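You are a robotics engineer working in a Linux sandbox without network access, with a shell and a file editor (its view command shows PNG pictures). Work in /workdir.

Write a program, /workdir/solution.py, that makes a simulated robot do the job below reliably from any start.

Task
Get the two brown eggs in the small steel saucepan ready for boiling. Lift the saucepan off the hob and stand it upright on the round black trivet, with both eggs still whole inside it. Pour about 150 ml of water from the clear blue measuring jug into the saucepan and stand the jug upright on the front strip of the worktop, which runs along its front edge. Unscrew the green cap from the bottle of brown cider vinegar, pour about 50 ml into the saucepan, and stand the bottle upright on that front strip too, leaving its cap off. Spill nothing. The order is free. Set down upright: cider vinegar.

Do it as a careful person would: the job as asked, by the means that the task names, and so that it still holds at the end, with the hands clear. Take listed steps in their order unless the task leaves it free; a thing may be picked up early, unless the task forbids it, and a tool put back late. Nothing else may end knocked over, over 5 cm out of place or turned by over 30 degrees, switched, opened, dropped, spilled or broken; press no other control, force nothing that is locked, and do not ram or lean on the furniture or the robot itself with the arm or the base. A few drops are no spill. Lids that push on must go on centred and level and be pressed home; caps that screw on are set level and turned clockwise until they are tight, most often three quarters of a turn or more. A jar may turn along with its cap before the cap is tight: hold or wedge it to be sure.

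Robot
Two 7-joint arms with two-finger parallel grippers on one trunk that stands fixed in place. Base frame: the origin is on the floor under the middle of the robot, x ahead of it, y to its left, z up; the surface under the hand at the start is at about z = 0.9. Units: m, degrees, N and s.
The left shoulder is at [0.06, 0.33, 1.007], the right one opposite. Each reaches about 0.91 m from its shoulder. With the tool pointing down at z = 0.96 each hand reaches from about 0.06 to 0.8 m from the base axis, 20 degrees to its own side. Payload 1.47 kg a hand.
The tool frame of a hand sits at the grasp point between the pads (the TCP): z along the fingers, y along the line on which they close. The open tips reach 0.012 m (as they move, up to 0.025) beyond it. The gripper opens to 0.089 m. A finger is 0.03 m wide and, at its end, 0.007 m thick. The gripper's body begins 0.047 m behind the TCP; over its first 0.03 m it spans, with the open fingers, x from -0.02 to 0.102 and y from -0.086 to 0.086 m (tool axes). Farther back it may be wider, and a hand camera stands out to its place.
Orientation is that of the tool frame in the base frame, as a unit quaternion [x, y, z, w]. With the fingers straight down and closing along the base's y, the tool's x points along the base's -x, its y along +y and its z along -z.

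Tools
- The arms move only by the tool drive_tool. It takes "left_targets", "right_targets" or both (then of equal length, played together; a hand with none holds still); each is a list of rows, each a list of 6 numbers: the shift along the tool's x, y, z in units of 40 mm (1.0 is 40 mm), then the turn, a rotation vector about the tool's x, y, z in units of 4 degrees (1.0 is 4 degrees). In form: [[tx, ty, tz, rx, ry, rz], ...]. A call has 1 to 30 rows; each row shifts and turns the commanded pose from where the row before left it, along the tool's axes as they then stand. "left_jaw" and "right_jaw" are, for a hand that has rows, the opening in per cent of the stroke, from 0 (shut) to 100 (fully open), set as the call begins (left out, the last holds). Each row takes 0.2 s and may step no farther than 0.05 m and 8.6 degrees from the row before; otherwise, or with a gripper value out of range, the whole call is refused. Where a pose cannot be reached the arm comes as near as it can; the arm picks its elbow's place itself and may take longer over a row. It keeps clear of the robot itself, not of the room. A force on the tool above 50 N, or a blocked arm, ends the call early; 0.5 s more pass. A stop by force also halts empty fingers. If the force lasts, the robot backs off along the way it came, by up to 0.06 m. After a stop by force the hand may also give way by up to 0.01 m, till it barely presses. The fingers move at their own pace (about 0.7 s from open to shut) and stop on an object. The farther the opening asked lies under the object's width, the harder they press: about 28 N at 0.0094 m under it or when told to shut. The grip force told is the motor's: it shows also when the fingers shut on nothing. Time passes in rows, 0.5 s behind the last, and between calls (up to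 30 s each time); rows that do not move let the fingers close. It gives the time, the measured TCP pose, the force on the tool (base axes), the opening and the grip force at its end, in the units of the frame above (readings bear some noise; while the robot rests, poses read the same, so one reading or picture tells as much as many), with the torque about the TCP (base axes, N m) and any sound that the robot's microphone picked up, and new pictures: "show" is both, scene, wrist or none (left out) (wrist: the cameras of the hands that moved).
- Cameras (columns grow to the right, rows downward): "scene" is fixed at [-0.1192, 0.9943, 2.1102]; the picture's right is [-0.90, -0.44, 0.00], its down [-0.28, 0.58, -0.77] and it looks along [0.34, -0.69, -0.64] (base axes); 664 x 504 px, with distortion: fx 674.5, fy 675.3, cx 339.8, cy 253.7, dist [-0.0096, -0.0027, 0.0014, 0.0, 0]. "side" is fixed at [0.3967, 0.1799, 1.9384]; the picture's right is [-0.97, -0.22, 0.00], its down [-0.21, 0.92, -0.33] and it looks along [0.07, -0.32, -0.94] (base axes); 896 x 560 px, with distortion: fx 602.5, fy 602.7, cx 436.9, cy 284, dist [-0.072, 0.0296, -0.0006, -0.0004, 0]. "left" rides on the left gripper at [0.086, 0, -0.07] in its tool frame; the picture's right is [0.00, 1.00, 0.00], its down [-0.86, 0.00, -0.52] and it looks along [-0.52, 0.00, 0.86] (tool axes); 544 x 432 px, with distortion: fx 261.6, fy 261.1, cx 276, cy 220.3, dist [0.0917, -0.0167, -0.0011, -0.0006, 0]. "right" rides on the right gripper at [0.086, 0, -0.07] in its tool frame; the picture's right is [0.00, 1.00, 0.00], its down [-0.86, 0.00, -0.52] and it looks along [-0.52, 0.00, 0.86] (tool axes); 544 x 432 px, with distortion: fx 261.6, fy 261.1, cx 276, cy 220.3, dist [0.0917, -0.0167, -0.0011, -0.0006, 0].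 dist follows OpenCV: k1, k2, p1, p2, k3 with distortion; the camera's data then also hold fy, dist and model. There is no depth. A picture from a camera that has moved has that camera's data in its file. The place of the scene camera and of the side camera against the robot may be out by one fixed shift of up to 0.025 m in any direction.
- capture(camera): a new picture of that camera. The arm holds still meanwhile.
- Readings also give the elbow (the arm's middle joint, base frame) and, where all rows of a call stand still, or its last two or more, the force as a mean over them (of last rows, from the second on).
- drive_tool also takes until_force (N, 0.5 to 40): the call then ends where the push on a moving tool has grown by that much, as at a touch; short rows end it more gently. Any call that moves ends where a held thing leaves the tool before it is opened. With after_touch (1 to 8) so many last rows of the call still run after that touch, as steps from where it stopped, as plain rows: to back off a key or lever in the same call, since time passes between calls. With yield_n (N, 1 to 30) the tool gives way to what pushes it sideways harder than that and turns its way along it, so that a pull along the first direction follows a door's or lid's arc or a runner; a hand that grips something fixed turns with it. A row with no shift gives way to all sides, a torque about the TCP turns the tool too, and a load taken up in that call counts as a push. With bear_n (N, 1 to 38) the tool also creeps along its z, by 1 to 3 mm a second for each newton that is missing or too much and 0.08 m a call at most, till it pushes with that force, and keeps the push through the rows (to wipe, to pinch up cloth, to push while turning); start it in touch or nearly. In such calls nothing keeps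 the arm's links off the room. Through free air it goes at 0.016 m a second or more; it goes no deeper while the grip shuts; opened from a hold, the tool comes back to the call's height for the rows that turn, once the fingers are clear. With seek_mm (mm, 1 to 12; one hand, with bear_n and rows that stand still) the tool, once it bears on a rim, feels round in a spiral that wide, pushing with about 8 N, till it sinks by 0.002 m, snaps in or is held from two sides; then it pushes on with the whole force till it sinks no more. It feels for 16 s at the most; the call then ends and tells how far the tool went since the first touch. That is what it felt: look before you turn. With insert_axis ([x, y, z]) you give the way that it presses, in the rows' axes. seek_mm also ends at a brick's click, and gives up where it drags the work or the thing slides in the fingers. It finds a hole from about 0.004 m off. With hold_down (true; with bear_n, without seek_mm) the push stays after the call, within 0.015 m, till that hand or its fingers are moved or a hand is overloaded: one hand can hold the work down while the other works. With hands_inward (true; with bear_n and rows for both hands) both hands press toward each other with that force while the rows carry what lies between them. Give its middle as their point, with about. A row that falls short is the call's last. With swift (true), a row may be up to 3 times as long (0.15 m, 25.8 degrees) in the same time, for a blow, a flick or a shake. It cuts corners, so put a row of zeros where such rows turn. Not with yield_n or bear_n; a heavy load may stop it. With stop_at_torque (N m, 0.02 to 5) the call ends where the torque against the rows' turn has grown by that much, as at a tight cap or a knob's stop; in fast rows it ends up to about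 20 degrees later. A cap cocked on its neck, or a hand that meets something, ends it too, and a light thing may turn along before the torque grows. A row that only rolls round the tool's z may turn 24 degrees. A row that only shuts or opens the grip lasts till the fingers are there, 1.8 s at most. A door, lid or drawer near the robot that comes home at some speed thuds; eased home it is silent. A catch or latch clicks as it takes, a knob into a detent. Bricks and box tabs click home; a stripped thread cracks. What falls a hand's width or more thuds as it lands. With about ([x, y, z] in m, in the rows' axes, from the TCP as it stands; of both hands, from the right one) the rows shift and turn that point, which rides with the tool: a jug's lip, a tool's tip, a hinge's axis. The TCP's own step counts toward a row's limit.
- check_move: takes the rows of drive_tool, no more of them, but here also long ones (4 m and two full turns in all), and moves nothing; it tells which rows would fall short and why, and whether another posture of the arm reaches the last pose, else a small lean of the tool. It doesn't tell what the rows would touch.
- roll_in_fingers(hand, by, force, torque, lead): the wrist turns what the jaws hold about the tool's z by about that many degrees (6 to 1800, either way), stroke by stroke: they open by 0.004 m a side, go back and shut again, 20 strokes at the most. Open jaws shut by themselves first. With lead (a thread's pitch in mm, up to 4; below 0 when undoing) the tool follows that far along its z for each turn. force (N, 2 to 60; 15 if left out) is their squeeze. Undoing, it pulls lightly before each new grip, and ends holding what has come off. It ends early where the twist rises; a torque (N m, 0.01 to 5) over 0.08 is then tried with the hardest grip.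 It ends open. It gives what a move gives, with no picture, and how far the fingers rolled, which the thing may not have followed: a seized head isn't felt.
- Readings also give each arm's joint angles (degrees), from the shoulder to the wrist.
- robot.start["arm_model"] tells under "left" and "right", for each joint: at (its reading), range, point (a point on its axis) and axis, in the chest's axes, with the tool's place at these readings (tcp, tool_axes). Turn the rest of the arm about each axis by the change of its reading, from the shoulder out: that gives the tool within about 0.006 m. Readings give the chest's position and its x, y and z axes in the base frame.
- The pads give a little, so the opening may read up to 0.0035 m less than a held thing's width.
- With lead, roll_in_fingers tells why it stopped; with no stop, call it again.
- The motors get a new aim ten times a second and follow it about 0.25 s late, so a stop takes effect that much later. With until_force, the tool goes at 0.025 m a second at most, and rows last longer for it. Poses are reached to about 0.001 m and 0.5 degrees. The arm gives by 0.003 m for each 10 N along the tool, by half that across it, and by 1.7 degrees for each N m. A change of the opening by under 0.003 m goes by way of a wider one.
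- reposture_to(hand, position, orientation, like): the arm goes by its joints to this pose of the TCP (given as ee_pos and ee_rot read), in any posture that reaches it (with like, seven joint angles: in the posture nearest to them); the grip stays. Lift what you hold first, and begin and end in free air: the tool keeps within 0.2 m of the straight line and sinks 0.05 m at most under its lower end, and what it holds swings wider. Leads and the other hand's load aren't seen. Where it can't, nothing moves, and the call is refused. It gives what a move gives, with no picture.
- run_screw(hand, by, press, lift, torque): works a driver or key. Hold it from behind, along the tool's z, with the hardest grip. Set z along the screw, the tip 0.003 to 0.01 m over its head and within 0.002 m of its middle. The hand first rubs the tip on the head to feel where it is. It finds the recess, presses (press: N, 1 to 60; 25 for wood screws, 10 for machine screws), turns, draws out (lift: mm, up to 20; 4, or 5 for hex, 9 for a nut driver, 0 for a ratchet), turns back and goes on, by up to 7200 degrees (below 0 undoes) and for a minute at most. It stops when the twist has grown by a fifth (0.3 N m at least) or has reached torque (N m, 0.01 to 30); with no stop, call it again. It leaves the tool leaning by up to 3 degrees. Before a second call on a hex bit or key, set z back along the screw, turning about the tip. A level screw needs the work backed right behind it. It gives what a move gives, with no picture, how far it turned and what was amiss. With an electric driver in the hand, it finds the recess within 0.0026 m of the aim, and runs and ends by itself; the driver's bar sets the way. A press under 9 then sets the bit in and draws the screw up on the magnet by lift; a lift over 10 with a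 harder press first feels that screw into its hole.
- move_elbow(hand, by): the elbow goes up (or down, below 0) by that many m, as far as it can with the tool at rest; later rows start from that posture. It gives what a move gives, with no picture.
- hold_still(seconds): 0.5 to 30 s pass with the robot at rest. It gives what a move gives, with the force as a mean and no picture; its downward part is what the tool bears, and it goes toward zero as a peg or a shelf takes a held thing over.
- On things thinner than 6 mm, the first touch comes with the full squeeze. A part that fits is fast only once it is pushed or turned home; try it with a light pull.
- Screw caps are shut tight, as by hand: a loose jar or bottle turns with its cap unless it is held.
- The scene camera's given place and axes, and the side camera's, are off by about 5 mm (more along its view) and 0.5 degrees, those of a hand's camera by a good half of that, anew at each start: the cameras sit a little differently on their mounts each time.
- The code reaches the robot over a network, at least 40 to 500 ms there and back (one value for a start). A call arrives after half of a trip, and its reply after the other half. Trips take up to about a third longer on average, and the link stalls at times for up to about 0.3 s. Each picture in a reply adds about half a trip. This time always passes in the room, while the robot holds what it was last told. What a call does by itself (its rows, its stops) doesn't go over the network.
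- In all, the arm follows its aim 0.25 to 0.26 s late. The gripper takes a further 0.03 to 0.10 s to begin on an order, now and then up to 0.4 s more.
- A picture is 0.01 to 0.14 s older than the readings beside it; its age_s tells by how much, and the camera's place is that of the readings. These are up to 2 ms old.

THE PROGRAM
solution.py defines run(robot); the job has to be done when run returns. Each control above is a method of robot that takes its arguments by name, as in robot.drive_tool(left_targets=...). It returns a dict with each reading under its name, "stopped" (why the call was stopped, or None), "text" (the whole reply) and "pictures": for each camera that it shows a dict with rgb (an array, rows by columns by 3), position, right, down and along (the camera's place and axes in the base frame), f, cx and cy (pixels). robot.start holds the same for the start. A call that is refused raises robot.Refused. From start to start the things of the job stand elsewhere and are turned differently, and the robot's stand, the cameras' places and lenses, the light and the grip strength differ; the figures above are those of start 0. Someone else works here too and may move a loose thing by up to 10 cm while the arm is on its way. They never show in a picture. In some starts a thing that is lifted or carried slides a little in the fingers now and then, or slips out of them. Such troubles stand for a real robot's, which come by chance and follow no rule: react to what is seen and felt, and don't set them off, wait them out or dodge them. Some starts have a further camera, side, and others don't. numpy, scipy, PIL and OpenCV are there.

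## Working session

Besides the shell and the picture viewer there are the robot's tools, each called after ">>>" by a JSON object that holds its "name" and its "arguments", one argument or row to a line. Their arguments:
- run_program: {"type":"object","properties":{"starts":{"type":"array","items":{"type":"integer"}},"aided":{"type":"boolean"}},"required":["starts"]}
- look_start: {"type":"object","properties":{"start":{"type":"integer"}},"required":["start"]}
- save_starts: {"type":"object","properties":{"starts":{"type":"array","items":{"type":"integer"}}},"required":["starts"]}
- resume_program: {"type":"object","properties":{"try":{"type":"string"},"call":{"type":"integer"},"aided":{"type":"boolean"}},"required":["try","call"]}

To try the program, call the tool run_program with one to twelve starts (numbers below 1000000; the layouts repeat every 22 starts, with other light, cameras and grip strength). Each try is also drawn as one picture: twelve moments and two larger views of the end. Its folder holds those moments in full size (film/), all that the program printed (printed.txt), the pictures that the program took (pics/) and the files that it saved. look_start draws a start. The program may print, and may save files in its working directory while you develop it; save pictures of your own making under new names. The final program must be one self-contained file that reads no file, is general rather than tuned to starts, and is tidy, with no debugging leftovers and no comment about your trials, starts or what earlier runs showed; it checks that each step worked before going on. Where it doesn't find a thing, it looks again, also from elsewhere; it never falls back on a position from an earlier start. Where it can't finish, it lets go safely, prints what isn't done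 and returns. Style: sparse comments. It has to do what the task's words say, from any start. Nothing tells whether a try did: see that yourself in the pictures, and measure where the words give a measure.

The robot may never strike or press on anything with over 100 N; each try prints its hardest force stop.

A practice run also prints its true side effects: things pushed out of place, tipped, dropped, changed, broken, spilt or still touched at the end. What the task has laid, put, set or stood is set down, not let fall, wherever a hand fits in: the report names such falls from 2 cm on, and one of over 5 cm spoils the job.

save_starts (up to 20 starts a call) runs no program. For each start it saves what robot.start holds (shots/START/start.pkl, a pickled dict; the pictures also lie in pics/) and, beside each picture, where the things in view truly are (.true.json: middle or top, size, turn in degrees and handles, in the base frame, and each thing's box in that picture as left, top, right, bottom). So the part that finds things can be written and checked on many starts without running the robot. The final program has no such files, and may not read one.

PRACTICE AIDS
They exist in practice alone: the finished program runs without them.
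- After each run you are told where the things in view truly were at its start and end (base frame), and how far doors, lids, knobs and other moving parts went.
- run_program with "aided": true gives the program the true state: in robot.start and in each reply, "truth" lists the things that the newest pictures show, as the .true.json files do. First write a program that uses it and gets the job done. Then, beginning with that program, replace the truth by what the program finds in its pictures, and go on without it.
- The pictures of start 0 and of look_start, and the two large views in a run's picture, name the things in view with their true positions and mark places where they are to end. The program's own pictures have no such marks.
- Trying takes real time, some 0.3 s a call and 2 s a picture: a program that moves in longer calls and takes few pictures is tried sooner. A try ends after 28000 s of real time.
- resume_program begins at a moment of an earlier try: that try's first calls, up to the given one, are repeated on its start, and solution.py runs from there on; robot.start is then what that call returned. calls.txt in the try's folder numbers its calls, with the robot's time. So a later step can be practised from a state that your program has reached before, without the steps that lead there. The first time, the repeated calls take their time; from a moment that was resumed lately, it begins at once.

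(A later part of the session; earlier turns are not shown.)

```bash
cd /workdir; cat > lg.py <<'E'
import json,sys,glob,numpy as np
def load(run): return [json.loads(l) for l in open(glob.glob(f'runs/*{run}')[-1]+'/log.jsonl')]
SH={'small saucepan':'pan','trivet':'triv','measuring jug':'jug','cider vinegar bottle':'bot','lid':'cap'}
def line(e):
    if 'note' in e: return f"{e['n']} NOTE {str(e['note'])[:330]}"
    r=e['reply']; a=e['args']; h=a.get('hand') or a.get('camera') or ('left' if 'left_targets' in a else 'right' if 'right_targets' in a else None)
    s=f"{e['n']} t{r.get('time',0):.0f} r{e['real']} {e['call'][:5]} {'>'.join(e['stack'][-4:])} {h or ''}"
    if e['call']=='hold_still': s+=f" {a['seconds']}s Fz {r['left_mean force'][2]} {r['right_mean force'][2]}"
    elif h in('left','right') and h+'_ee_pos' in r and e['call']!='capture': s+=f" {np.round(r[h+'_ee_pos'],3)} q{[int(x) for x in r[h+'_joint angles']]} w{r[h+'_grip_width']:.3f} F{r[h+'_wrist_force']}"
    if r.get('stopped'): s+=' STOP '+r['stopped'][:110]
    return s
if __name__=='__main__':
    L=load(sys.argv[1]); a,b=(int(sys.argv[2]),int(sys.argv[3])) if len(sys.argv)>3 else (0,9999); pat=sys.argv[4] if len(sys.argv)>4 else ''
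    last={}
    for e in L:
        ch=''
        for k,v in e.get('truth',{}).items():
            if k in SH:
                if k in last and (np.abs(np.subtract(v[0],last[k][0])).max()>.002 or abs(v[1]-last[k][1])>2 or v[2]!=last[k][2]): ch+=f' {SH[k]}{v}'
                last[k]=v
        s=line(e)+ch
        if a<=e['n']<=b and pat in s: print(s)
E
python3 lg.py start101 0 999 | cut -c1-250 | head -150
```

```text
0 t0 r0 start _run_module_as_main>_run_code 
1 t2 r2 repos _run_code>survey>go_to_any>enter right [ 0.411 -0.09   1.349] q[0, -22, 19, 85, 19, 83, -78] w0.088 F[0.2, 0.7, 0.1]
2 t6 r6 repos _run_code>survey>go_to_any>enter right [ 0.41 -0.22  1.29] q[61, -29, -5, 109, 120, -65, -115] w0.088 F[-0.7, 1.1, 0.0]
3 t0 r8 captu _run_module_as_main>_run_code>survey>take right
4 t8 r10 drive _run_module_as_main>_run_code>survey>follow right [ 0.411 -0.22   1.291] q[66, 1, -41, 58, 168, -91, -158] w0.088 F[0.2, 0.8, 0.2]
5 t0 r11 captu _run_module_as_main>_run_code>survey>take right
6 t11 r14 repos _run_code>survey>go_to_any>enter left [0.319 0.182 1.304] q[-17, -51, 13, 110, 32, 90, -96] w0.089 F[0.5, 0.6, 0.1]
7 t15 r20 repos _run_code>survey>go_to_any>enter left [0.41 0.22 1.29] q[61, -29, -5, 109, 120, -64, -114] w0.089 F[0.2, 0.5, 0.2]
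8 t0 r22 captu _run_module_as_main>_run_code>survey>take left
9 t17 r24 drive _run_module_as_main>_run_code>survey>follow left [0.409 0.22  1.29 ] q[66, 1, -41, 58, 168, -91, -158] w0.089 F[-0.1, 0.5, 0.1]
10 t0 r26 captu _run_module_as_main>_run_code>survey>take left
11 t19 r28 repos survey>stand_by>go_to_any>enter right [ 0.582 -0.4    1.48 ] q[62, -15, -41, 75, 119, -31, -127] w0.088 F[0.2, 0.0, 0.1]
12 t22 r31 repos survey>stand_by>go_to_any>enter right [ 0.519 -0.314  1.572] q[51, -31, -37, 92, 73, 31, -97] w0.088 F[-0.5, 0.5, 0.2]
13 t24 r34 repos survey>stand_by>go_to_any>enter right [ 0.33  -0.263  1.3  ] q[44, -48, -36, 109, 25, 92, -66] w0.088 F[0.1, -1.0, -0.6]
14 t26 r37 repos survey>stand_by>go_to_any>enter left [0.507 0.377 1.606] q[75, -18, -40, 55, 122, -36, -130] w0.089 F[1.0, -0.4, -0.5]
15 t28 r39 repos survey>stand_by>go_to_any>enter left [0.324 0.487 1.811] q[82, -39, -35, 54, 73, 19, -99] w0.089 F[-0.4, -0.9, -0.1]
16 t30 r42 repos survey>stand_by>go_to_any>enter left [0.253 0.504 1.664] q[89, -59, -33, 53, 26, 75, -70] w0.089 F[-1.1, 0.2, -0.2]
17 t32 r45 repos survey>stand_by>go_to_any>enter left [0.33  0.578 1.299] q[96, -79, -32, 51, -18, 131, -41] w0.089 F[-0.1, -0.1, -0.8]
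18 t37 r52 repos _run_code>uncap>take>enter right [0.424 0.01  1.309] q[58, -15, -33, 104, 66, 71, -89] w0.088 F[0.3, -0.1, -0.5]
19 t38 r55 repos _run_code>uncap>take>enter right [0.45  0.243 1.14 ] q[75, 15, -34, 101, 106, 50, -112] w0.088 F[0.4, -1.4, 0.0]
20 t0 r56 captu uncap>take>has_moved>take right
21 t40 r59 drive uncap>take>go>follow right [0.453 0.24  0.992] q[71, 27, -31, 107, 121, 59, -131] w0.088 F[0.2, 0.6, -0.5]
22 t0 r60 captu uncap>take>has_moved>take right
23 t42 r62 drive close_on>go_exactly>go>follow right [0.45  0.244 0.989] q[71, 27, -31, 107, 121, 58, -130] w0.088 F[0.3, -0.3, 0.3]
24 t46 r67 drive take>close_on>go>follow right [0.452 0.335 0.988] q[72, 39, -27, 89, 125, 51, -125] w0.088 F[0.7, 0.8, 0.6]
25 t48 r71 drive _run_code>uncap>take>jaw right [0.452 0.335 0.988] q[72, 39, -27, 89, 125, 51, -125] w0.064 F[0.4, 0.6, 0.2]
26 t50 r78 repos _run_module_as_main>_run_code>uncap>enter left [0.452 0.335 1.211] q[99, -40, -55, 83, -36, 116, -57] w0.089 F[-0.2, -1.0, -0.6]
27 t0 r80 captu _run_module_as_main>_run_code>uncap>take left
28 t56 r92 drive _run_code>uncap>go>follow left [0.453 0.334 1.212] q[55, -15, -43, 86, -11, 104, 100] w0.049 F[0.4, -0.4, -0.8]
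29 t0 r95 captu _run_module_as_main>_run_code>uncap>take left
30 t58 r98 drive close_on>go_exactly>go>follow left [0.451 0.332 1.17 ] q[56, -20, -43, 97, -14, 98, 103] w0.049 F[-0.2, -0.1, 0.3]
31 t60 r101 drive uncap>close_on>go>follow left [0.451 0.332 1.142] q[55, -22, -42, 103, -14, 93, 103] w0.049 F[-0.1, -0.3, 0.0]
32 t93 r165 roll_ _run_module_as_main>_run_code>uncap>unscrew left [0.452 0.332 1.151] q[14, -15, -12, 102, -2, 92, 152] w0.032 F[-0.5, 0.0, -0.7] STOP it has come off its thread and is still held cap[[0.451, 0.332, 1.136], -42.0, 0]
33 t95 r169 drive _run_code>uncap>go>follow left [0.452 0.332 1.187] q[14, -12, -11, 93, -2, 98, 152] w0.032 F[0.7, -0.6, -0.3] cap[[0.452, 0.332, 1.171], -42.0, 0]
34 t97 r171 hold_ _run_code>uncap>bears_load>weigh  1s Fz 0.02 0.11
35 t98 r173 drive _run_code>uncap>release>jaw right [0.452 0.335 0.988] q[72, 39, -27, 89, 125, 51, -125] w0.088 F[-0.1, 0.6, -1.2]
36 t100 r177 drive uncap>release>go>follow right [0.451 0.244 0.988] q[69, 27, -28, 107, 121, 58, -132] w0.089 F[-0.2, 0.2, 0.4]
37 t101 r179 drive uncap>release>go>follow right [0.449 0.244 1.138] q[74, 15, -31, 101, 106, 48, -113] w0.089 F[-1.2, 1.3, -0.6]
38 t104 r182 repos uncap>stand_by>go_to_any>enter right [ 0.33  -0.263  1.301] q[15, -35, -26, 107, 41, 104, -82] w0.089 F[-0.3, 0.0, -0.4]
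39 t111 r192 drive stand_on_strip>carry>go>follow left [0.383 0.532 0.944] q[22, -24, -50, 135, -20, 62, 15] w0.032 F[0.4, 0.3, 0.7] cap[[0.384, 0.532, 0.929], -162.0, 0]
40 t113 r197 drive stand_on_strip>set_down>lower>follow left [0.384 0.532 0.925] q[24, -23, -52, 137, -21, 58, 15] w0.032 F[1.1, -0.3, -0.3] STOP stopped in row 9 (left hand): the force on the tool changed by as much as was asked; the commanded pose 
41 t114 r199 drive stand_on_strip>set_down>release>jaw left [0.384 0.532 0.925] q[24, -23, -52, 137, -21, 58, 15] w0.049 F[0.1, 0.0, 0.5]
42 t116 r201 drive set_down>release>go>follow left [0.384 0.532 0.954] q[22, -25, -49, 134, -21, 64, 15] w0.049 F[-0.2, -0.8, -0.4]
43 t117 r202 drive set_down>release>go>follow left [0.384 0.532 0.996] q[21, -27, -46, 129, -20, 71, 16] w0.049 F[-0.2, 0.2, -0.2]
44 t0 r204 captu uncap>stand_on_strip>has_moved>take left
45 t119 r207 repos stand_on_strip>stand_by>go_to_any>enter left [0.393 0.505 1.23 ] q[43, -35, -59, 90, 4, 100, -33] w0.049 F[0.5, 0.7, -0.3]
46 t121 r209 repos stand_on_strip>stand_by>go_to_any>enter left [0.33  0.578 1.3  ] q[80, -45, -99, 48, 31, 136, -80] w0.049 F[-1.0, 0.1, 0.6]
47 t124 r212 repos _run_code>move_pan>take>enter right [ 0.597 -0.186  1.213] q[30, 3, -23, 80, 19, 77, -23] w0.088 F[0.0, -0.1, 1.3]
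48 t126 r215 repos _run_code>move_pan>take>enter right [0.708 0.1   1.114] q[54, 43, -31, 53, -1, 51, 34] w0.089 F[0.0, 0.0, -1.3]
49 t0 r216 captu move_pan>take>has_moved>take right
50 t127 r218 drive move_pan>take>go>follow right [0.707 0.101 1.059] q[57, 41, -32, 64, -3, 41, 37] w0.045 F[-1.0, 0.6, -1.1]
51 t0 r219 captu move_pan>take>has_moved>take right
52 t129 r221 drive close_on>go_exactly>go>follow right [0.706 0.102 1.061] q[58, 41, -32, 64, -4, 41, 38] w0.045 F[-0.6, 0.1, -0.1]
53 t131 r224 drive take>close_on>go>follow right [0.706 0.103 1.016] q[58, 43, -32, 69, -4, 36, 39] w0.045 F[0.7, -0.6, 2.7]
54 t133 r227 drive _run_code>move_pan>take>jaw right [0.705 0.104 1.015] q[58, 43, -32, 70, -4, 35, 39] w0.025 F[-0.8, -0.2, 2.3] pan[[0.738, 0.106, 0.996], -176.0, 1]
55 t135 r230 drive move_pan>lift>go>follow right [0.706 0.103 1.035] q[58, 42, -31, 68, -4, 38, 39] w0.025 F[-0.4, 0.2, -5.3] pan[[0.738, 0.106, 1.016], -176.0, 1]
56 t136 r233 hold_ move_pan>lift>bears_load>weigh  1s Fz -0.03 -6.17
57 t0 r235 captu move_pan>watch>has_moved>take left
58 t142 r246 drive move_pan>carry>go>follow right [0.244 0.159 1.004] q[116, 6, -32, 113, -44, 65, 105] w0.025 F[-0.2, 0.3, -6.1] pan[[0.277, 0.159, 0.986], 180.0, 1]
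59 t0 r248 captu move_pan>watch>has_moved>take left
60 t145 r252 drive move_pan>set_down>lower>follow right [0.243 0.159 0.982] q[115, 7, -31, 114, -44, 62, 107] w0.025 F[-0.4, 0.3, -3.4] STOP stopped in row 10 (right hand): the force on the tool changed by as much as was asked; the commanded pose now
61 t146 r255 drive move_pan>set_down>release>jaw right [0.244 0.159 0.983] q[115, 7, -31, 114, -44, 62, 106] w0.044 F[0.2, 0.5, 1.8]
62 t148 r257 drive set_down>release>go>follow right [0.244 0.16  1.026] q[115, 5, -30, 110, -43, 67, 103] w0.044 F[0.2, 0.6, 0.7] pan[[0.277, 0.159, 0.964], 180.0, 0]
63 t149 r258 drive set_down>release>go>follow right [0.242 0.159 1.081] q[115, 2, -29, 104, -42, 74, 98] w0.044 F[-0.3, -0.5, -0.5]
64 t0 r260 captu _run_code>move_pan>has_moved>take right
65 t151 r262 repos move_pan>stand_by>go_to_any>enter right [0.337 0.026 1.152] q[94, -18, -28, 106, -24, 77, 47] w0.044 F[0.4, 1.0, 0.8]
66 t153 r265 repos move_pan>stand_by>go_to_any>enter right [ 0.366 -0.116  1.225] q[79, -38, -33, 108, -6, 82, -2] w0.044 F[0.7, 1.0, -0.1]
67 t155 r267 repos move_pan>stand_by>go_to_any>enter right [ 0.33  -0.262  1.3  ] q[51, -51, -37, 109, 21, 90, -62] w0.044 F[0.5, 0.5, 0.9]
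68 t169 r291 repos _run_code>pour>take>enter right [ 0.446 -0.16   1.138] q[46, -5, -21, 93, 0, 95, -75] w0.044 F[0.5, -0.4, -0.3]
69 t0 r293 captu pour>take>has_moved>take right
70 t171 r295 drive pour>take>go>follow right [ 0.468 -0.155  1.078] q[45, -3, -21, 101, 0, 86, -76] w0.071 F[0.1, -0.7, 0.5]
71 t0 r297 captu pour>take>has_moved>take right
72 t172 r298 drive close_on>go_exactly>go>follow right [ 0.47  -0.156  1.078] q[45, -2, -22, 100, 0, 86, -76] w0.071 F[0.2, -0.9, 0.6]
73 t176 r302 drive take>close_on>go>follow right [ 0.464 -0.157  1.007] q[44, -3, -21, 113, 0, 74, -76] w0.071 F[0.6, 0.9, -0.9]
74 t177 r303 drive _run_code>pour>take>jaw right [ 0.463 -0.157  1.007] q[44, -3, -21, 113, 0, 74, -76] w0.050 F[1.1, -0.1, 0.5]
75 t179 r305 drive pour>lift>go>follow right [ 0.463 -0.157  1.027] q[44, -4, -21, 110, 0, 78, -76] w0.050 F[1.2, 0.4, -3.8] jug[[0.402, -0.168, 0.993], 10.0, 0]
76 t180 r308 hold_ pour>lift>bears_load>weigh  1s Fz 0.28 -3.99
77 t211 r341 hold_ _run_module_as_main>_run_code>pour>weigh  30s Fz -0.04 -3.99
78 t242 r383 hold_ _run_module_as_main>_run_code>pour>weigh  30s Fz 0.01 -4.03
79 t0 r385 captu pour>watch>has_moved>take left
80 t246 r391 drive pour>carry>go>follow right [ 0.534 -0.029  1.037] q[46, 19, -20, 82, 11, 81, -19] w0.050 F[0.3, -0.6, -5.0] jug[[0.49, 0.015, 1.003], -45.0, 1]
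81 t0 r392 captu pour>watch>has_moved>take left
82 t251 r407 drive dose>tip>go>follow right [0.458 0.048 1.126] q[76, 21, -17, 76, -41, 96, 14] w0.050 F[0.1, 0.3, -4.3] jug[[0.451, 0.053, 1.055], -44.0, 54]
83 t256 r417 hold_ pour>dose>still_to_pour>weigh  4s Fz 0.0 -4.21
84 t260 r440 drive dose>tip>go>follow right [0.447 0.057 1.132] q[80, 24, -19, 74, -46, 100, 16] w0.050 F[-0.5, -0.2, -3.7] jug[[0.448, 0.057, 1.061], -45.0, 62]
85 t263 r473 hold_ _run_module_as_main>_run_code>pour>dose  3s Fz -0.05 -4.0
86 t268 r509 hold_ pour>dose>still_to_pour>weigh  4s Fz 0.12 -4.1
87 t272 r545 drive dose>tip>go>follow right [0.434 0.07  1.143] q[84, 27, -19, 72, -52, 104, 17] w0.050 F[0.1, -0.1, -3.7] jug[[0.442, 0.062, 1.073], -45.0, 70]
88 t275 r588 hold_ _run_module_as_main>_run_code>pour>dose  3s Fz -0.05 -2.99
89 t280 r643 hold_ pour>dose>still_to_pour>weigh  4s Fz 0.11 -3.0
90 t282 r664 drive dose>tip>go>follow right [0.43  0.074 1.148] q[85, 28, -19, 72, -54, 105, 17] w0.050 F[-0.3, -0.4, -2.5] jug[[0.441, 0.063, 1.078], -45.0, 73]
91 t286 r699 hold_ _run_module_as_main>_run_code>pour>dose  3s Fz -0.04 -2.53
92 t291 r730 hold_ pour>dose>still_to_pour>weigh  4s Fz 0.1 -2.49
93 t307 r790 hold_ pour>dose>still_to_pour>weigh  15s Fz -0.02 -2.38
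94 t337 r833 hold_ pour>dose>still_to_pour>weigh  30s Fz 0.02 -2.42
95 t339 r838 hold_ pour>dose>bears_load>weigh  1s Fz 0.0 -2.46
96 t344 r860 drive dose>tip>go>follow right [ 0.535 -0.028  1.033] q[45, 18, -18, 83, 10, 80, -18] w0.050 F[-0.5, 0.4, -2.9] jug[[0.491, 0.016, 0.998], -45.0, 0]
97 t349 r869 drive stand_on_strip>carry>go>follow right [ 0.439 -0.226  1.029] q[42, -16, -26, 121, -2, 75, -26] w0.050 F[-0.3, -1.1, -3.3] jug[[0.395, -0.182, 0.995], -45.0, 1]
98 t352 r872 drive stand_on_strip>set_down>lower>follow right [ 0.44  -0.226  1.007] q[42, -15, -26, 124, -2, 72, -27] w0.050 F[-0.7, 0.2, -2.1] STOP stopped in row 10 (right hand): the force on the tool changed by as much as was asked; the commanded
99 t353 r874 drive stand_on_strip>set_down>release>jaw right [ 0.44  -0.226  1.007] q[42, -15, -26, 124, -2, 72, -27] w0.071 F[0.6, -0.9, -0.4] jug[[0.396, -0.182, 0.972], -45.0, 0]
100 t355 r876 drive set_down>release>go>follow right [ 0.442 -0.229  1.076] q[41, -15, -25, 113, -2, 83, -27] w0.071 F[-0.1, -0.3, -1.0]
101 t356 r877 drive set_down>release>go>follow right [ 0.429 -0.212  1.138] q[42, -15, -22, 102, -1, 93, -24] w0.071 F[-0.2, 0.5, 0.0]
102 t0 r880 captu pour>stand_on_strip>has_moved>take right
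103 t358 r884 repos stand_on_strip>stand_by>go_to_any>enter right [ 0.329 -0.262  1.3  ] q[24, -38, -30, 107, 37, 100, -77] w0.071 F[-0.2, 0.0, -0.2]
104 t374 r916 repos _run_code>pour>take>enter left [0.308 0.441 1.347] q[24, -31, -61, 91, 48, 119, -100] w0.049 F[0.1, 0.2, 0.1]
105 t376 r918 repos _run_code>pour>take>enter left [0.406 0.41  1.139] q[-26, -19, -24, 134, 64, 100, -118] w0.049 F[0.8, -0.1, 0.2]
106 t0 r920 captu pour>take>has_moved>take left
107 t378 r922 drive pour>take>go>follow left [0.407 0.407 0.991] q[-25, -3, -27, 142, 65, 95, -142] w0.088 F[0.5, 0.7, 0.4]
108 t0 r923 captu pour>take>has_moved>take left
109 t379 r925 drive close_on>go_exactly>go>follow left [0.406 0.41  0.99 ] q[-25, -3, -27, 142, 65, 95, -142] w0.088 F[0.6, -0.5, -0.5]
110 t384 r929 drive take>close_on>go>follow left [0.453 0.333 0.989] q[-17, -7, -19, 147, 76, 84, -139] w0.088 F[-1.0, 0.1, 0.5]
111 t385 r931 drive _run_code>pour>take>jaw left [0.453 0.333 0.99 ] q[-17, -7, -19, 147, 76, 84, -139] w0.064 F[-0.3, -0.1, 0.2]
112 t387 r933 drive pour>lift>go>follow left [0.452 0.332 1.008] q[-17, -10, -19, 147, 76, 84, -136] w0.064 F[0.2, 0.0, -7.6] bot[[0.452, 0.331, 1.035], -101.0, 0]
113 t388 r936 hold_ pour>lift>bears_load>weigh  1s Fz -7.29 -0.14
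114 t419 r972 hold_ _run_module_as_main>_run_code>pour>weigh  30s Fz -7.38 0.01
115 t450 r1018 hold_ _run_module_as_main>_run_code>pour>weigh  30s Fz -7.39 0.02
116 t0 r1021 captu pour>watch>has_moved>take right
117 t454 r1031 drive pour>carry>go>follow left [0.215 0.205 1.128] q[-11, -38, -16, 149, 51, 121, -123] w0.064 F[-0.7, -0.8, -7.6] bot[[0.214, 0.204, 1.154], -152.0, 0]
118 t0 r1033 captu pour>watch>has_moved>take right
119 t461 r1047 drive dose>tip>go>follow left [0.207 0.21  1.037] q[-17, -20, -8, 153, 43, 120, -79] w0.069 F[35.1, -15.3, -21.0] bot[[0.233, 0.201, 1.053], -134.0, 60]
120 t463 r1051 hold_ pour>dose>bears_load>weigh  1s Fz -22.46 -0.21
121 t468 r1061 drive dose>tip>go>follow left [0.212 0.203 1.12 ] q[-11, -36, -15, 149, 50, 122, -121] w0.063 F[-0.1, 0.5, -7.2] bot[[0.214, 0.203, 1.154], -157.0, 5]
122 t470 r1064 hold_ _run_code>free_hands>bears_load>weigh  1s Fz -7.48 0.01
123 t475 r1077 drive stand_on_strip>carry>go>follow left [0.384 0.366 1.012] q[-18, -6, -30, 141, 58, 100, -140] w0.063 F[-0.4, -0.6, -6.8] bot[[0.384, 0.366, 1.045], -117.0, 2]
124 t478 r1084 drive stand_on_strip>set_down>lower>follow left [0.385 0.365 0.984] q[-17, -2, -30, 142, 59, 99, -145] w0.063 F[-0.3, 0.1, -5.7] STOP stopped in row 12 (left hand): the force on the tool changed by as much as was asked; the commanded p
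125 t480 r1086 drive stand_on_strip>set_down>release>jaw left [0.385 0.365 0.984] q[-17, -2, -30, 142, 59, 99, -145] w0.089 F[0.4, 0.0, 0.8] bot[[0.386, 0.362, 1.016], -117.0, 0]
126 t482 r1090 drive set_down>release>go>follow left [0.354 0.451 0.984] q[-25, 8, -36, 130, 52, 112, -151] w0.089 F[-0.2, 1.3, -1.8]
127 t484 r1092 drive set_down>release>go>follow left [0.356 0.451 1.134] q[-24, -7, -36, 121, 55, 119, -128] w0.089 F[-0.2, -0.9, -0.8]
128 t0 r1094 captu free_hands>stand_on_strip>has_moved>take left
129 t486 r1098 repos stand_on_strip>stand_by>go_to_any>enter left [0.28  0.424 1.324] q[29, -33, -55, 86, 33, 124, -97] w0.089 F[0.0, 0.3, -1.2]
130 t488 r1101 repos stand_on_strip>stand_by>go_to_any>enter left [0.33  0.578 1.3  ] q[80, -45, -99, 48, 31, 136, -81] w0.089 F[-0.8, 0.2, -0.3]
131 t490 r1103 repos _run_code>survey>go_to_any>enter right [ 0.367 -0.23   1.302] q[4, -51, -3, 122, 30, 69, -40] w0.071 F[0.1, 1.3, 0.2]
132 t492 r1107 repos _run_code>survey>go_to_any>enter right [ 0.409 -0.22   1.29 ] q[28, -55, 0, 136, -39, 43, 43] w0.071 F[-0.3, 1.0, -0.3]
133 t0 r1109 captu _run_module_as_main>_run_code>survey>take right
134 t494 r1112 drive _run_module_as_main>_run_code>survey>follow right [ 0.41  -0.219  1.29 ] q[34, -33, -4, 103, -17, 82, 28] w0.071 F[-0.7, -0.2, 0.2]
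135 t0 r1114 captu _run_module_as_main>_run_code>survey>take right
136 t497 r1117 repos _run_code>survey>go_to_any>enter left [0.378 0.446 1.36 ] q[32, -42, -45, 92, 20, 89, -36] w0.089 F[0.2, -0.9, -0.2]
137 t499 r1120 repos _run_code>survey>go_to_any>enter left [0.41 0.22 1.29] q[6, -57, 11, 138, -12, 36, 24] w0.089 F[-0.1, -0.7, -0.8]
138 t0 r1122 captu _run_module_as_main>_run_code>survey>take left
139 t501 r1125 drive _run_module_as_main>_run_code>survey>follow left [0.41  0.22  1.291] q[9, -33, 8, 104, -4, 79, 17] w0.089 F[0.0, 0.5, 0.0]
140 t0 r1127 captu _run_module_as_main>_run_code>survey>take left
141 t503 r1129 repos survey>stand_by>go_to_any>enter right [ 0.366 -0.243  1.285] q[42, -42, -20, 106, 1, 86, -17] w0.071 F[-0.2, 0.3, 0.8]
142 t505 r1131 repos survey>stand_by>go_to_any>enter right [ 0.33  -0.265  1.3  ] q[51, -51, -37, 109, 20, 90, -62] w0.071 F[-0.2, -0.5, 0.5]
143 t507 r1135 repos survey>stand_by>go_to_any>enter left [0.292 0.392 1.416] q[44, -47, -30, 78, 4, 104, -25] w0.089 F[0.5, -0.4, 1.1]
144 t509 r1138 repos survey>stand_by>go_to_any>enter left [0.33  0.575 1.3  ] q[79, -45, -98, 50, 31, 135, -81] w0.089 F[0.8, 0.8, 0.1]
145 t522 r1160 repos _run_code>pour>take>enter left [0.354 0.54  1.24 ] q[54, -38, -92, 88, 39, 117, -97] w0.089 F[0.1, 0.4, -0.7]
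146 t523 r1162 repos _run_code>pour>take>enter left [0.356 0.446 1.14 ] q[29, -52, -69, 128, 32, 86, -99] w0.089 F[0.3, -0.7, 0.1]
147 t0 r1164 captu pour>take>has_moved>take left
148 t525 r1166 drive pour>take>go>follow left [0.357 0.446 0.989] q[37, -52, -90, 137, 22, 77, -115] w0.089 F[-0.5, -0.4, -0.5]
149 t0 r1167 captu pour>take>has_moved>take left
```

View /workdir/runs/006_start101/film.png

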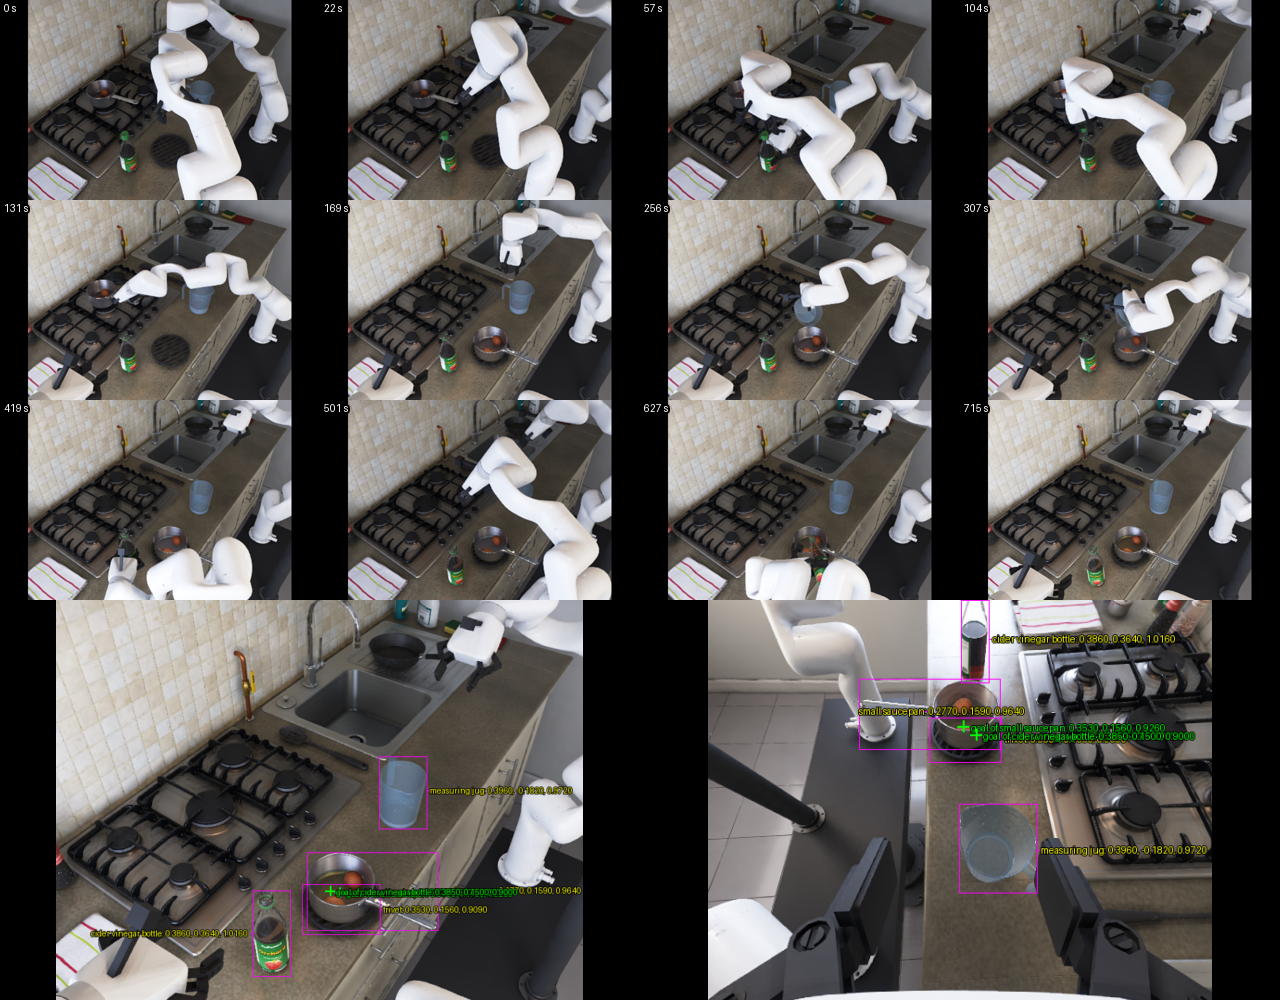

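```bash
cd /workdir; for s in 101 116 114 124; do echo == $s; python3 lg.py start$s | tail -1 | cut -c1-60;  python3 lg.py start$s | grep -E 'NOTE|dose|pour>weigh' | sed -e 's/_run_module_as_main>_run_code>//; s/q\[.*F\[/F[/; s/pour>//; s/dose>//; s/still_to_pour>//' | awk '{$3="";print}' | cut -c1-330 | tail -n +1 | grep -v 'dose  *3s' | awk '/tip/{printf "\n%s %s F%s tilt %s:", $1,$2,$0~/F\[/?"":"",$NF; next} /NOTE/{print; next} {printf " %s/%s(%s)", $(NF-1),$NF,$(NF-3)}'; echo; done
```

```text
== 101
202 t715 r1788 repos survey>stand_by>go_to_any>enter left [0
 -0.04/-3.99(30s) 0.01/-4.03(30s)
82 t251 F tilt 54]: 0.0/-4.21(4s)
84 t260 F tilt 62]: 0.12/-4.1(4s)
87 t272 F tilt 70]: 0.11/-3.0(4s)
90 t282 F tilt 73]: 0.1/-2.49(4s) -0.02/-2.38(15s) 0.02/-2.42(30s) 0.0/-2.46(1s)
96 t344 F tilt 0]: -7.38/0.01(30s) -7.39/0.02(30s)
119 t461 F tilt 60]: -22.46/-0.21(1s)
121 t468 F tilt 5]:
158 t546 F tilt 72]: -7.42/-0.01(4s)
160 t552 F tilt 74]: -7.45/0.06(4s)
163 t563 F tilt 76]: -7.46/0.1(4s)
166 t573 F tilt 78]: -7.36/0.04(4s)
169 t583 F tilt 79]: -7.34/0.11(4s)
172 t593 F tilt 81]: -7.16/-0.04(4s) -7.22/-0.03(15s)
176 t618 F tilt 82]: -6.95/-0.15(4s) -6.89/-0.03(15s) -6.92/0.0(30s) -6.92/-0.1(1s)
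182 t681 F tilt 0]:
== 116
178 t861 r2224 repos survey>stand_by>go_to_any>enter left [0
 0.01/-3.99(30s) -0.03/-3.99(30s)
85 t274 F tilt 56]: 0.06/-4.06(4s)
87 t283 F tilt 64]: -0.03/-3.52(4s)
90 t295 F tilt 71]: -0.19/-2.87(4s) -0.01/-2.6(15s) -0.06/-2.65(30s)
95 t352 F tilt 72]: 0.05/-2.63(4s) 0.08/-2.54(15s) 0.02/-2.56(30s)
100 t409 F tilt -3.1]: -0.03/-2.62(4s) 0.04/-2.55(15s) 0.01/-2.46(30s) 0.09/-2.45(1s)
106 t472 F tilt 2]: -7.33/-0.01(30s) -7.3/0.02(30s)
128 t593 F tilt 72]: -7.39/0.09(4s)
130 t600 F tilt 74]: -7.38/0.08(4s)
133 t611 F tilt 76]: -7.46/-0.06(4s)
136 t622 F tilt 78]: -7.45/-0.02(4s)
139 t633 F tilt 80]: -7.31/0.06(4s)
142 t644 F tilt 82]: -6.92/-0.05(4s) -6.98/-0.01(15s) -6.93/0.04(30s)
147 t700 F tilt -6.7]: -7.06/-0.12(4s) -6.87/-0.02(15s) -6.97/-0.03(30s)
152 t758 F tilt 83]: -6.75/0.07(4s) -6.73/-0.02(15s) -6.69/-0.05(30s) -6.71/0.15(1s)
158 t821 F tilt 0]:
== 114
192 t708 r1790 repos survey>stand_by>go_to_any>enter left [0
5 NOTE  'reposture_to', 'why': 'it found no way there; nothing moved', 'args': {'hand': 'left', 'position': [0.2928290876612558, 0.14323738717108192, 1.3137432685279182], 'like': [15.587159282489331, -47.24434781039402, 7.904265862677416, 108.6740602354219, 14.52872856167566, 84.08429098168979, -73.4156455142385], 'orientati
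5 NOTE  'reposture_to', 'why': 'it found no way there; nothing moved', 'args': {'hand': 'left', 'position': [0.30768514158016813, 0.15011081112323765, 1.3085293882410074], 'like': [19.298755753855694, -45.76935295918051, 6.6681260602676495, 109.13450474086753, 9.44584637902117, 82.3131440590758, -69.75502091693933], 'orienta
5 NOTE  'reposture_to', 'why': 'it found no way there; nothing moved', 'args': {'hand': 'left', 'position': [0.31593020585173714, 0.15553816960986006, 1.30573619352579], 'like': [21.38187865178522, -45.02866979059385, 5.797367306584103, 109.34493909489575, 6.372651882445049, 81.59058739016818, -67.51053116777963], 'orientati
 -3.97/0.01(30s) -4.0/0.0(30s)
104 t294 F tilt 54]: -4.06/0.07(4s)
106 t302 F tilt 62]: -3.93/0.09(4s)
109 t314 F tilt 70]: -2.94/-0.02(4s)
112 t324 F tilt 73]: -2.49/-0.02(4s) -2.46/0.04(15s) -2.48/-0.04(30s) -2.6/-0.15(1s)
118 t386 F tilt 0]: -7.39/0.03(30s) -7.38/0.02(30s)
143 t500 F tilt 72]: -7.18/-0.02(4s) -7.31/0.02(15s)
146 t522 F tilt 74]: -7.34/-0.08(4s)
149 t533 F tilt 75]: -7.31/-0.06(4s)
152 t542 F tilt 76]: -7.41/-0.04(4s)
155 t552 F tilt 78]: -7.35/-0.09(4s)
158 t562 F tilt 80]: -7.28/0.09(4s) -7.29/0.04(15s)
162 t587 F tilt 81]: -7.1/0.01(4s) -7.11/-0.09(15s)
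166 t612 F tilt 82]: -7.0/-0.06(4s) -7.05/-0.07(15s) -6.91/0.0(30s) -6.99/0.05(1s)
172 t674 F tilt 1]:
== 124
220 t798 r1935 repos survey>stand_by>go_to_any>enter left [0
0 NOTE  'reposture_to', 'why': 'it found no way there; nothing moved', 'args': {'hand': 'right', 'position': [0.31061132227725374, -0.13852853889562533, 1.305729401782985], 'like': [14.152782283272103, -45.66949801142775, 8.47686750420938, 109.6658526112067, 15.363903533303159, 81.67594875813911, -73.81486060109061], 'orient
0 NOTE  'reposture_to', 'why': 'it found no way there; nothing moved', 'args': {'hand': 'right', 'position': [0.3025163397490547, -0.13663807164992448, 1.309133008391969], 'like': [11.972294656883776, -46.6191862399769, 8.995854835394013, 109.37066344157253, 18.077524356248034, 82.97688852021145, -75.72624198642224], 'orient
45 NOTE  'reposture_to', 'why': 'it found no way there; nothing moved', 'args': {'hand': 'right', 'position': [0.3299999999999999, -0.5673599999999996, 1.3000000000000007], 'like': [94.72533013882378, -64.63561231736024, -62.364179708464235, 40.19505665815956, 5.416923883378331, 139.1989765579167, -58.769434502241154], 'orien
 0.04/-4.02(30s) -113.0,/0](-0.447,)
108 t294 F tilt 53]: -0.01/-3.95(4s)
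110 t302 F tilt 62]: 0.06/-3.86(4s)
113 t314 F tilt 69]: -0.11/-3.03(4s)
116 t326 F tilt 73]: 0.11/-2.47(4s) -0.04/-2.44(15s) -0.03/-2.51(30s) -0.3/-2.55(1s)
122 t388 F tilt 1]:129 NOTE  'reposture_to', 'why': 'it found no way there; nothing moved', 'args': {'hand': 'right', 'position': [0.3299999999999868, -0.5727799999999725, 1.2999999999999812], 'like': [101.30570655114207, -65.0297862963578, -56.90189732834148, 30.968770484934225, 0.30338940035096584, 143.99253596945368, -54.87432413242317], 'ori
 -7.4/-0.04(30s) -7.36/-0.04(30s)
169 t549 F tilt 72]: -7.35/0.02(4s)
171 t556 F tilt 74]: -7.45/0.13(4s)
174 t566 F tilt 75]: -7.35/0.01(4s)
177 t577 F tilt 77]: -7.25/0.13(4s) -7.35/0.05(15s)
181 t603 F tilt 79]: -7.2/0.05(4s) -7.33/0.0(15s)
185 t629 F tilt 80]: -7.31/0.12(4s)
188 t639 F tilt 82]: -7.11/-0.07(4s) -6.99/0.03(15s) -6.99/0.01(30s)
193 t696 F tilt -6.3]: -7.06/-0.06(4s) -6.94/0.05(15s) -6.9/0.02(30s) -7.0/-0.17(1s)
199 t758 F tilt 0]:
```

```bash
cd /workdir; cat > pourlog.py <<'E'
import sys,numpy as np
from lg import load
from scipy.spatial.transform import Rotation as R
for run in sys.argv[1:]:
    L=[e for e in load(run) if 'reply' in e]; print('==',run,end=''); acc=[]; 
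    def flush():
        global acc
        if acc: s=sum(a for a,b in acc); print(f' {sum(a*b for a,b in acc)/s:.3f}({s})',end='')
        acc=[]
    for e in L:
        r=e['reply']; st=e['stack']
        if 'lift' in st and e['call']=='drive_tool':
            flush(); h='left' if 'left_targets' in e['args'] else 'right'; up=R.from_quat(r[h+'_ee_rot']).inv().apply([0,0,1])
            if 'pour' in st: print('\n  ',h,'w',r[h+'_grip_width'],end='')
        elif 'tip' in st and e['call']=='drive_tool':
            flush(); t=np.degrees(np.arccos(R.from_quat(r[h+'_ee_rot']).apply(up)[2])); print(f' | {t:.2f}:',end='')
        elif e['call']=='hold_still' and 'weigh' in st and 'bears_load' not in st: acc.append((e['args']['seconds'],-r[h+'_mean force'][2]))
    flush(); print()
E
python3 pourlog.py start101 start116 start114 start124; python3 lg.py start124 0 12 | cut -c1-170; python3 lg.py start124 44 47 | cut -c1-170;  python3 lg.py start114 0 7 | cut -c1-170
```

```text
== start101
   right w 0.0499 4.010(60) | 54.23: 4.210(4) | 61.84: 4.100(4) | 70.03: 3.000(4) | 72.91: 2.413(49) | 0.40:
   left w 0.0641 7.385(60) | 67.77: | 4.33:
   left w 0.063 | 72.32: 7.420(4) | 74.09: 7.450(4) | 75.93: 7.460(4) | 78.26: 7.360(4) | 79.69: 7.340(4) | 81.14: 7.207(19) | 82.43: 6.913(49) | 0.58:
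== start116
   right w 0.0097 3.990(60) | 53.52: 4.060(4) | 61.43: 3.520(4) | 68.32: 2.653(49) | 69.78: 2.560(49) | 69.31: 2.501(49) | 0.51:
   left w 0.0646 7.315(60) | 71.83: 7.390(4) | 74.10: 7.380(4) | 76.01: 7.460(4) | 78.18: 7.450(4) | 80.14: 7.310(4) | 82.18: 6.944(49) | 82.18: 6.947(49) | 82.82: 6.707(49) | 0.54:
== start114
   left w 0.05 3.985(60) | 53.98: 4.060(4) | 61.94: 3.930(4) | 69.74: 2.940(4) | 72.76: 2.475(49) | 0.38:
   left w 0.0647 7.385(60) | 71.44: 7.283(19) | 73.40: 7.340(4) | 75.18: 7.310(4) | 76.26: 7.410(4) | 78.15: 7.350(4) | 79.79: 7.288(19) | 81.08: 7.108(19) | 81.91: 6.960(49) | 0.63:
== start124
   right w 0.0499 4.035(60) | 53.66: 3.950(4) | 61.82: 3.860(4) | 69.43: 3.030(4) | 73.22: 2.485(49) | 0.61:
   left w 0.0633 7.380(60) | 71.60: 7.350(4) | 73.98: 7.450(4) | 75.45: 7.350(4) | 77.43: 7.329(19) | 78.72: 7.303(19) | 80.20: 7.310(4) | 81.67: 7.000(49) | 82.17: 6.925(49) | 0.38:
0 t0 r0 start _run_module_as_main>_run_code 
0 NOTE {'refused': 'reposture_to', 'why': 'it found no way there; nothing moved', 'args': {'hand': 'right', 'position': [0.31061132227725374, -0.13852853889562533, 1.3057
0 NOTE {'refused': 'reposture_to', 'why': 'it found no way there; nothing moved', 'args': {'hand': 'right', 'position': [0.3025163397490547, -0.13663807164992448, 1.30913
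1 t7 r9 repos _run_code>survey>go_to_any>enter right [ 0.325 -0.146  1.3  ] q[-29, -17, 36, 72, -155, -89, 99] w0.089 F[-0.5, 0.6, 0.5]
2 t14 r18 repos _run_code>survey>go_to_any>enter right [ 0.41 -0.22  1.29] q[61, -29, -5, 109, 120, -65, -115] w0.089 F[0.3, 0.4, 0.1]
3 t0 r20 captu _run_module_as_main>_run_code>survey>take right
4 t18 r24 drive _run_module_as_main>_run_code>survey>follow right [ 0.41 -0.22  1.29] q[67, 1, -42, 59, 168, -91, -158] w0.089 F[-0.6, 0.3, 0.1]
5 t0 r25 captu _run_module_as_main>_run_code>survey>take right
6 t20 r28 repos _run_code>survey>go_to_any>enter left [0.353 0.094 1.304] q[11, -36, 13, 104, 16, 77, -70] w0.089 F[-0.3, -0.3, 0.1]
7 t24 r35 repos _run_code>survey>go_to_any>enter left [0.41  0.22  1.289] q[61, -29, -5, 109, 121, -65, -115] w0.089 F[0.6, -0.6, -0.4]
8 t0 r36 captu _run_module_as_main>_run_code>survey>take left
9 t26 r38 drive _run_module_as_main>_run_code>survey>follow left [0.41 0.22 1.29] q[66, 1, -41, 59, 168, -91, -158] w0.089 F[1.0, 0.0, -0.1]
10 t0 r41 captu _run_module_as_main>_run_code>survey>take left
11 t29 r43 repos survey>stand_by>go_to_any>enter right [ 0.521 -0.392  1.602] q[76, -16, -46, 54, 124, -34, -132] w0.089 F[-0.4, -0.6, 0.4]
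12 t31 r46 repos survey>stand_by>go_to_any>enter right [ 0.363 -0.505  1.803] q[82, -33, -47, 49, 82, 23, -106] w0.089 F[0.3, 0.2, 0.3]
44 t0 r188 captu uncap>stand_on_strip>has_moved>take right
45 t111 r190 repos stand_on_strip>stand_by>go_to_any>enter right [ 0.357 -0.099  1.372] q[96, -18, -55, 64, 14, 107, -44] w0.049 F[-0.1, 1.2, 0.1]
45 NOTE {'refused': 'reposture_to', 'why': 'it found no way there; nothing moved', 'args': {'hand': 'right', 'position': [0.3299999999999999, -0.5673599999999996, 1.30000
46 t113 r192 repos _run_code>survey>go_to_any>enter right [ 0.429 -0.191  1.33 ] q[54, -36, -24, 100, -4, 73, -6] w0.049 F[0.6, -0.3, 0.6]
47 t117 r196 repos _run_code>survey>go_to_any>enter right [ 0.41 -0.22  1.29] q[80, -31, -15, 110, 112, -72, -110] w0.049 F[0.2, -0.3, -0.1]
0 t0 r0 start _run_module_as_main>_run_code 
1 t2 r2 repos _run_code>survey>go_to_any>enter right [ 0.408 -0.097  1.325] q[-3, -26, 21, 92, 19, 81, -79] w0.089 F[-0.3, -0.6, 0.9]
2 t6 r7 repos _run_code>survey>go_to_any>enter right [ 0.41  -0.221  1.29 ] q[33, -29, 9, 106, 137, -55, -127] w0.089 F[-1.2, -0.6, 0.6]
3 t0 r9 captu _run_module_as_main>_run_code>survey>take right
4 t7 r11 drive _run_module_as_main>_run_code>survey>follow right [ 0.41  -0.22   1.291] q[39, 1, -13, 58, 167, -91, -157] w0.089 F[0.2, -0.5, -0.5]
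5 t0 r12 captu _run_module_as_main>_run_code>survey>take right
5 NOTE {'refused': 'reposture_to', 'why': 'it found no way there; nothing moved', 'args': {'hand': 'left', 'position': [0.2928290876612558, 0.14323738717108192, 1.3137432
5 NOTE {'refused': 'reposture_to', 'why': 'it found no way there; nothing moved', 'args': {'hand': 'left', 'position': [0.30768514158016813, 0.15011081112323765, 1.308529
5 NOTE {'refused': 'reposture_to', 'why': 'it found no way there; nothing moved', 'args': {'hand': 'left', 'position': [0.31593020585173714, 0.15553816960986006, 1.305736
6 t14 r25 repos _run_code>survey>go_to_any>enter left [0.318 0.157 1.305] q[-31, -20, 35, 71, -155, -91, 98] w0.089 F[-0.4, 0.1, -0.2]
7 t21 r33 repos _run_code>survey>go_to_any>enter left [0.41 0.22 1.29] q[80, -31, -15, 110, 112, -73, -110] w0.089 F[-0.1, 1.1, 0.3]
```

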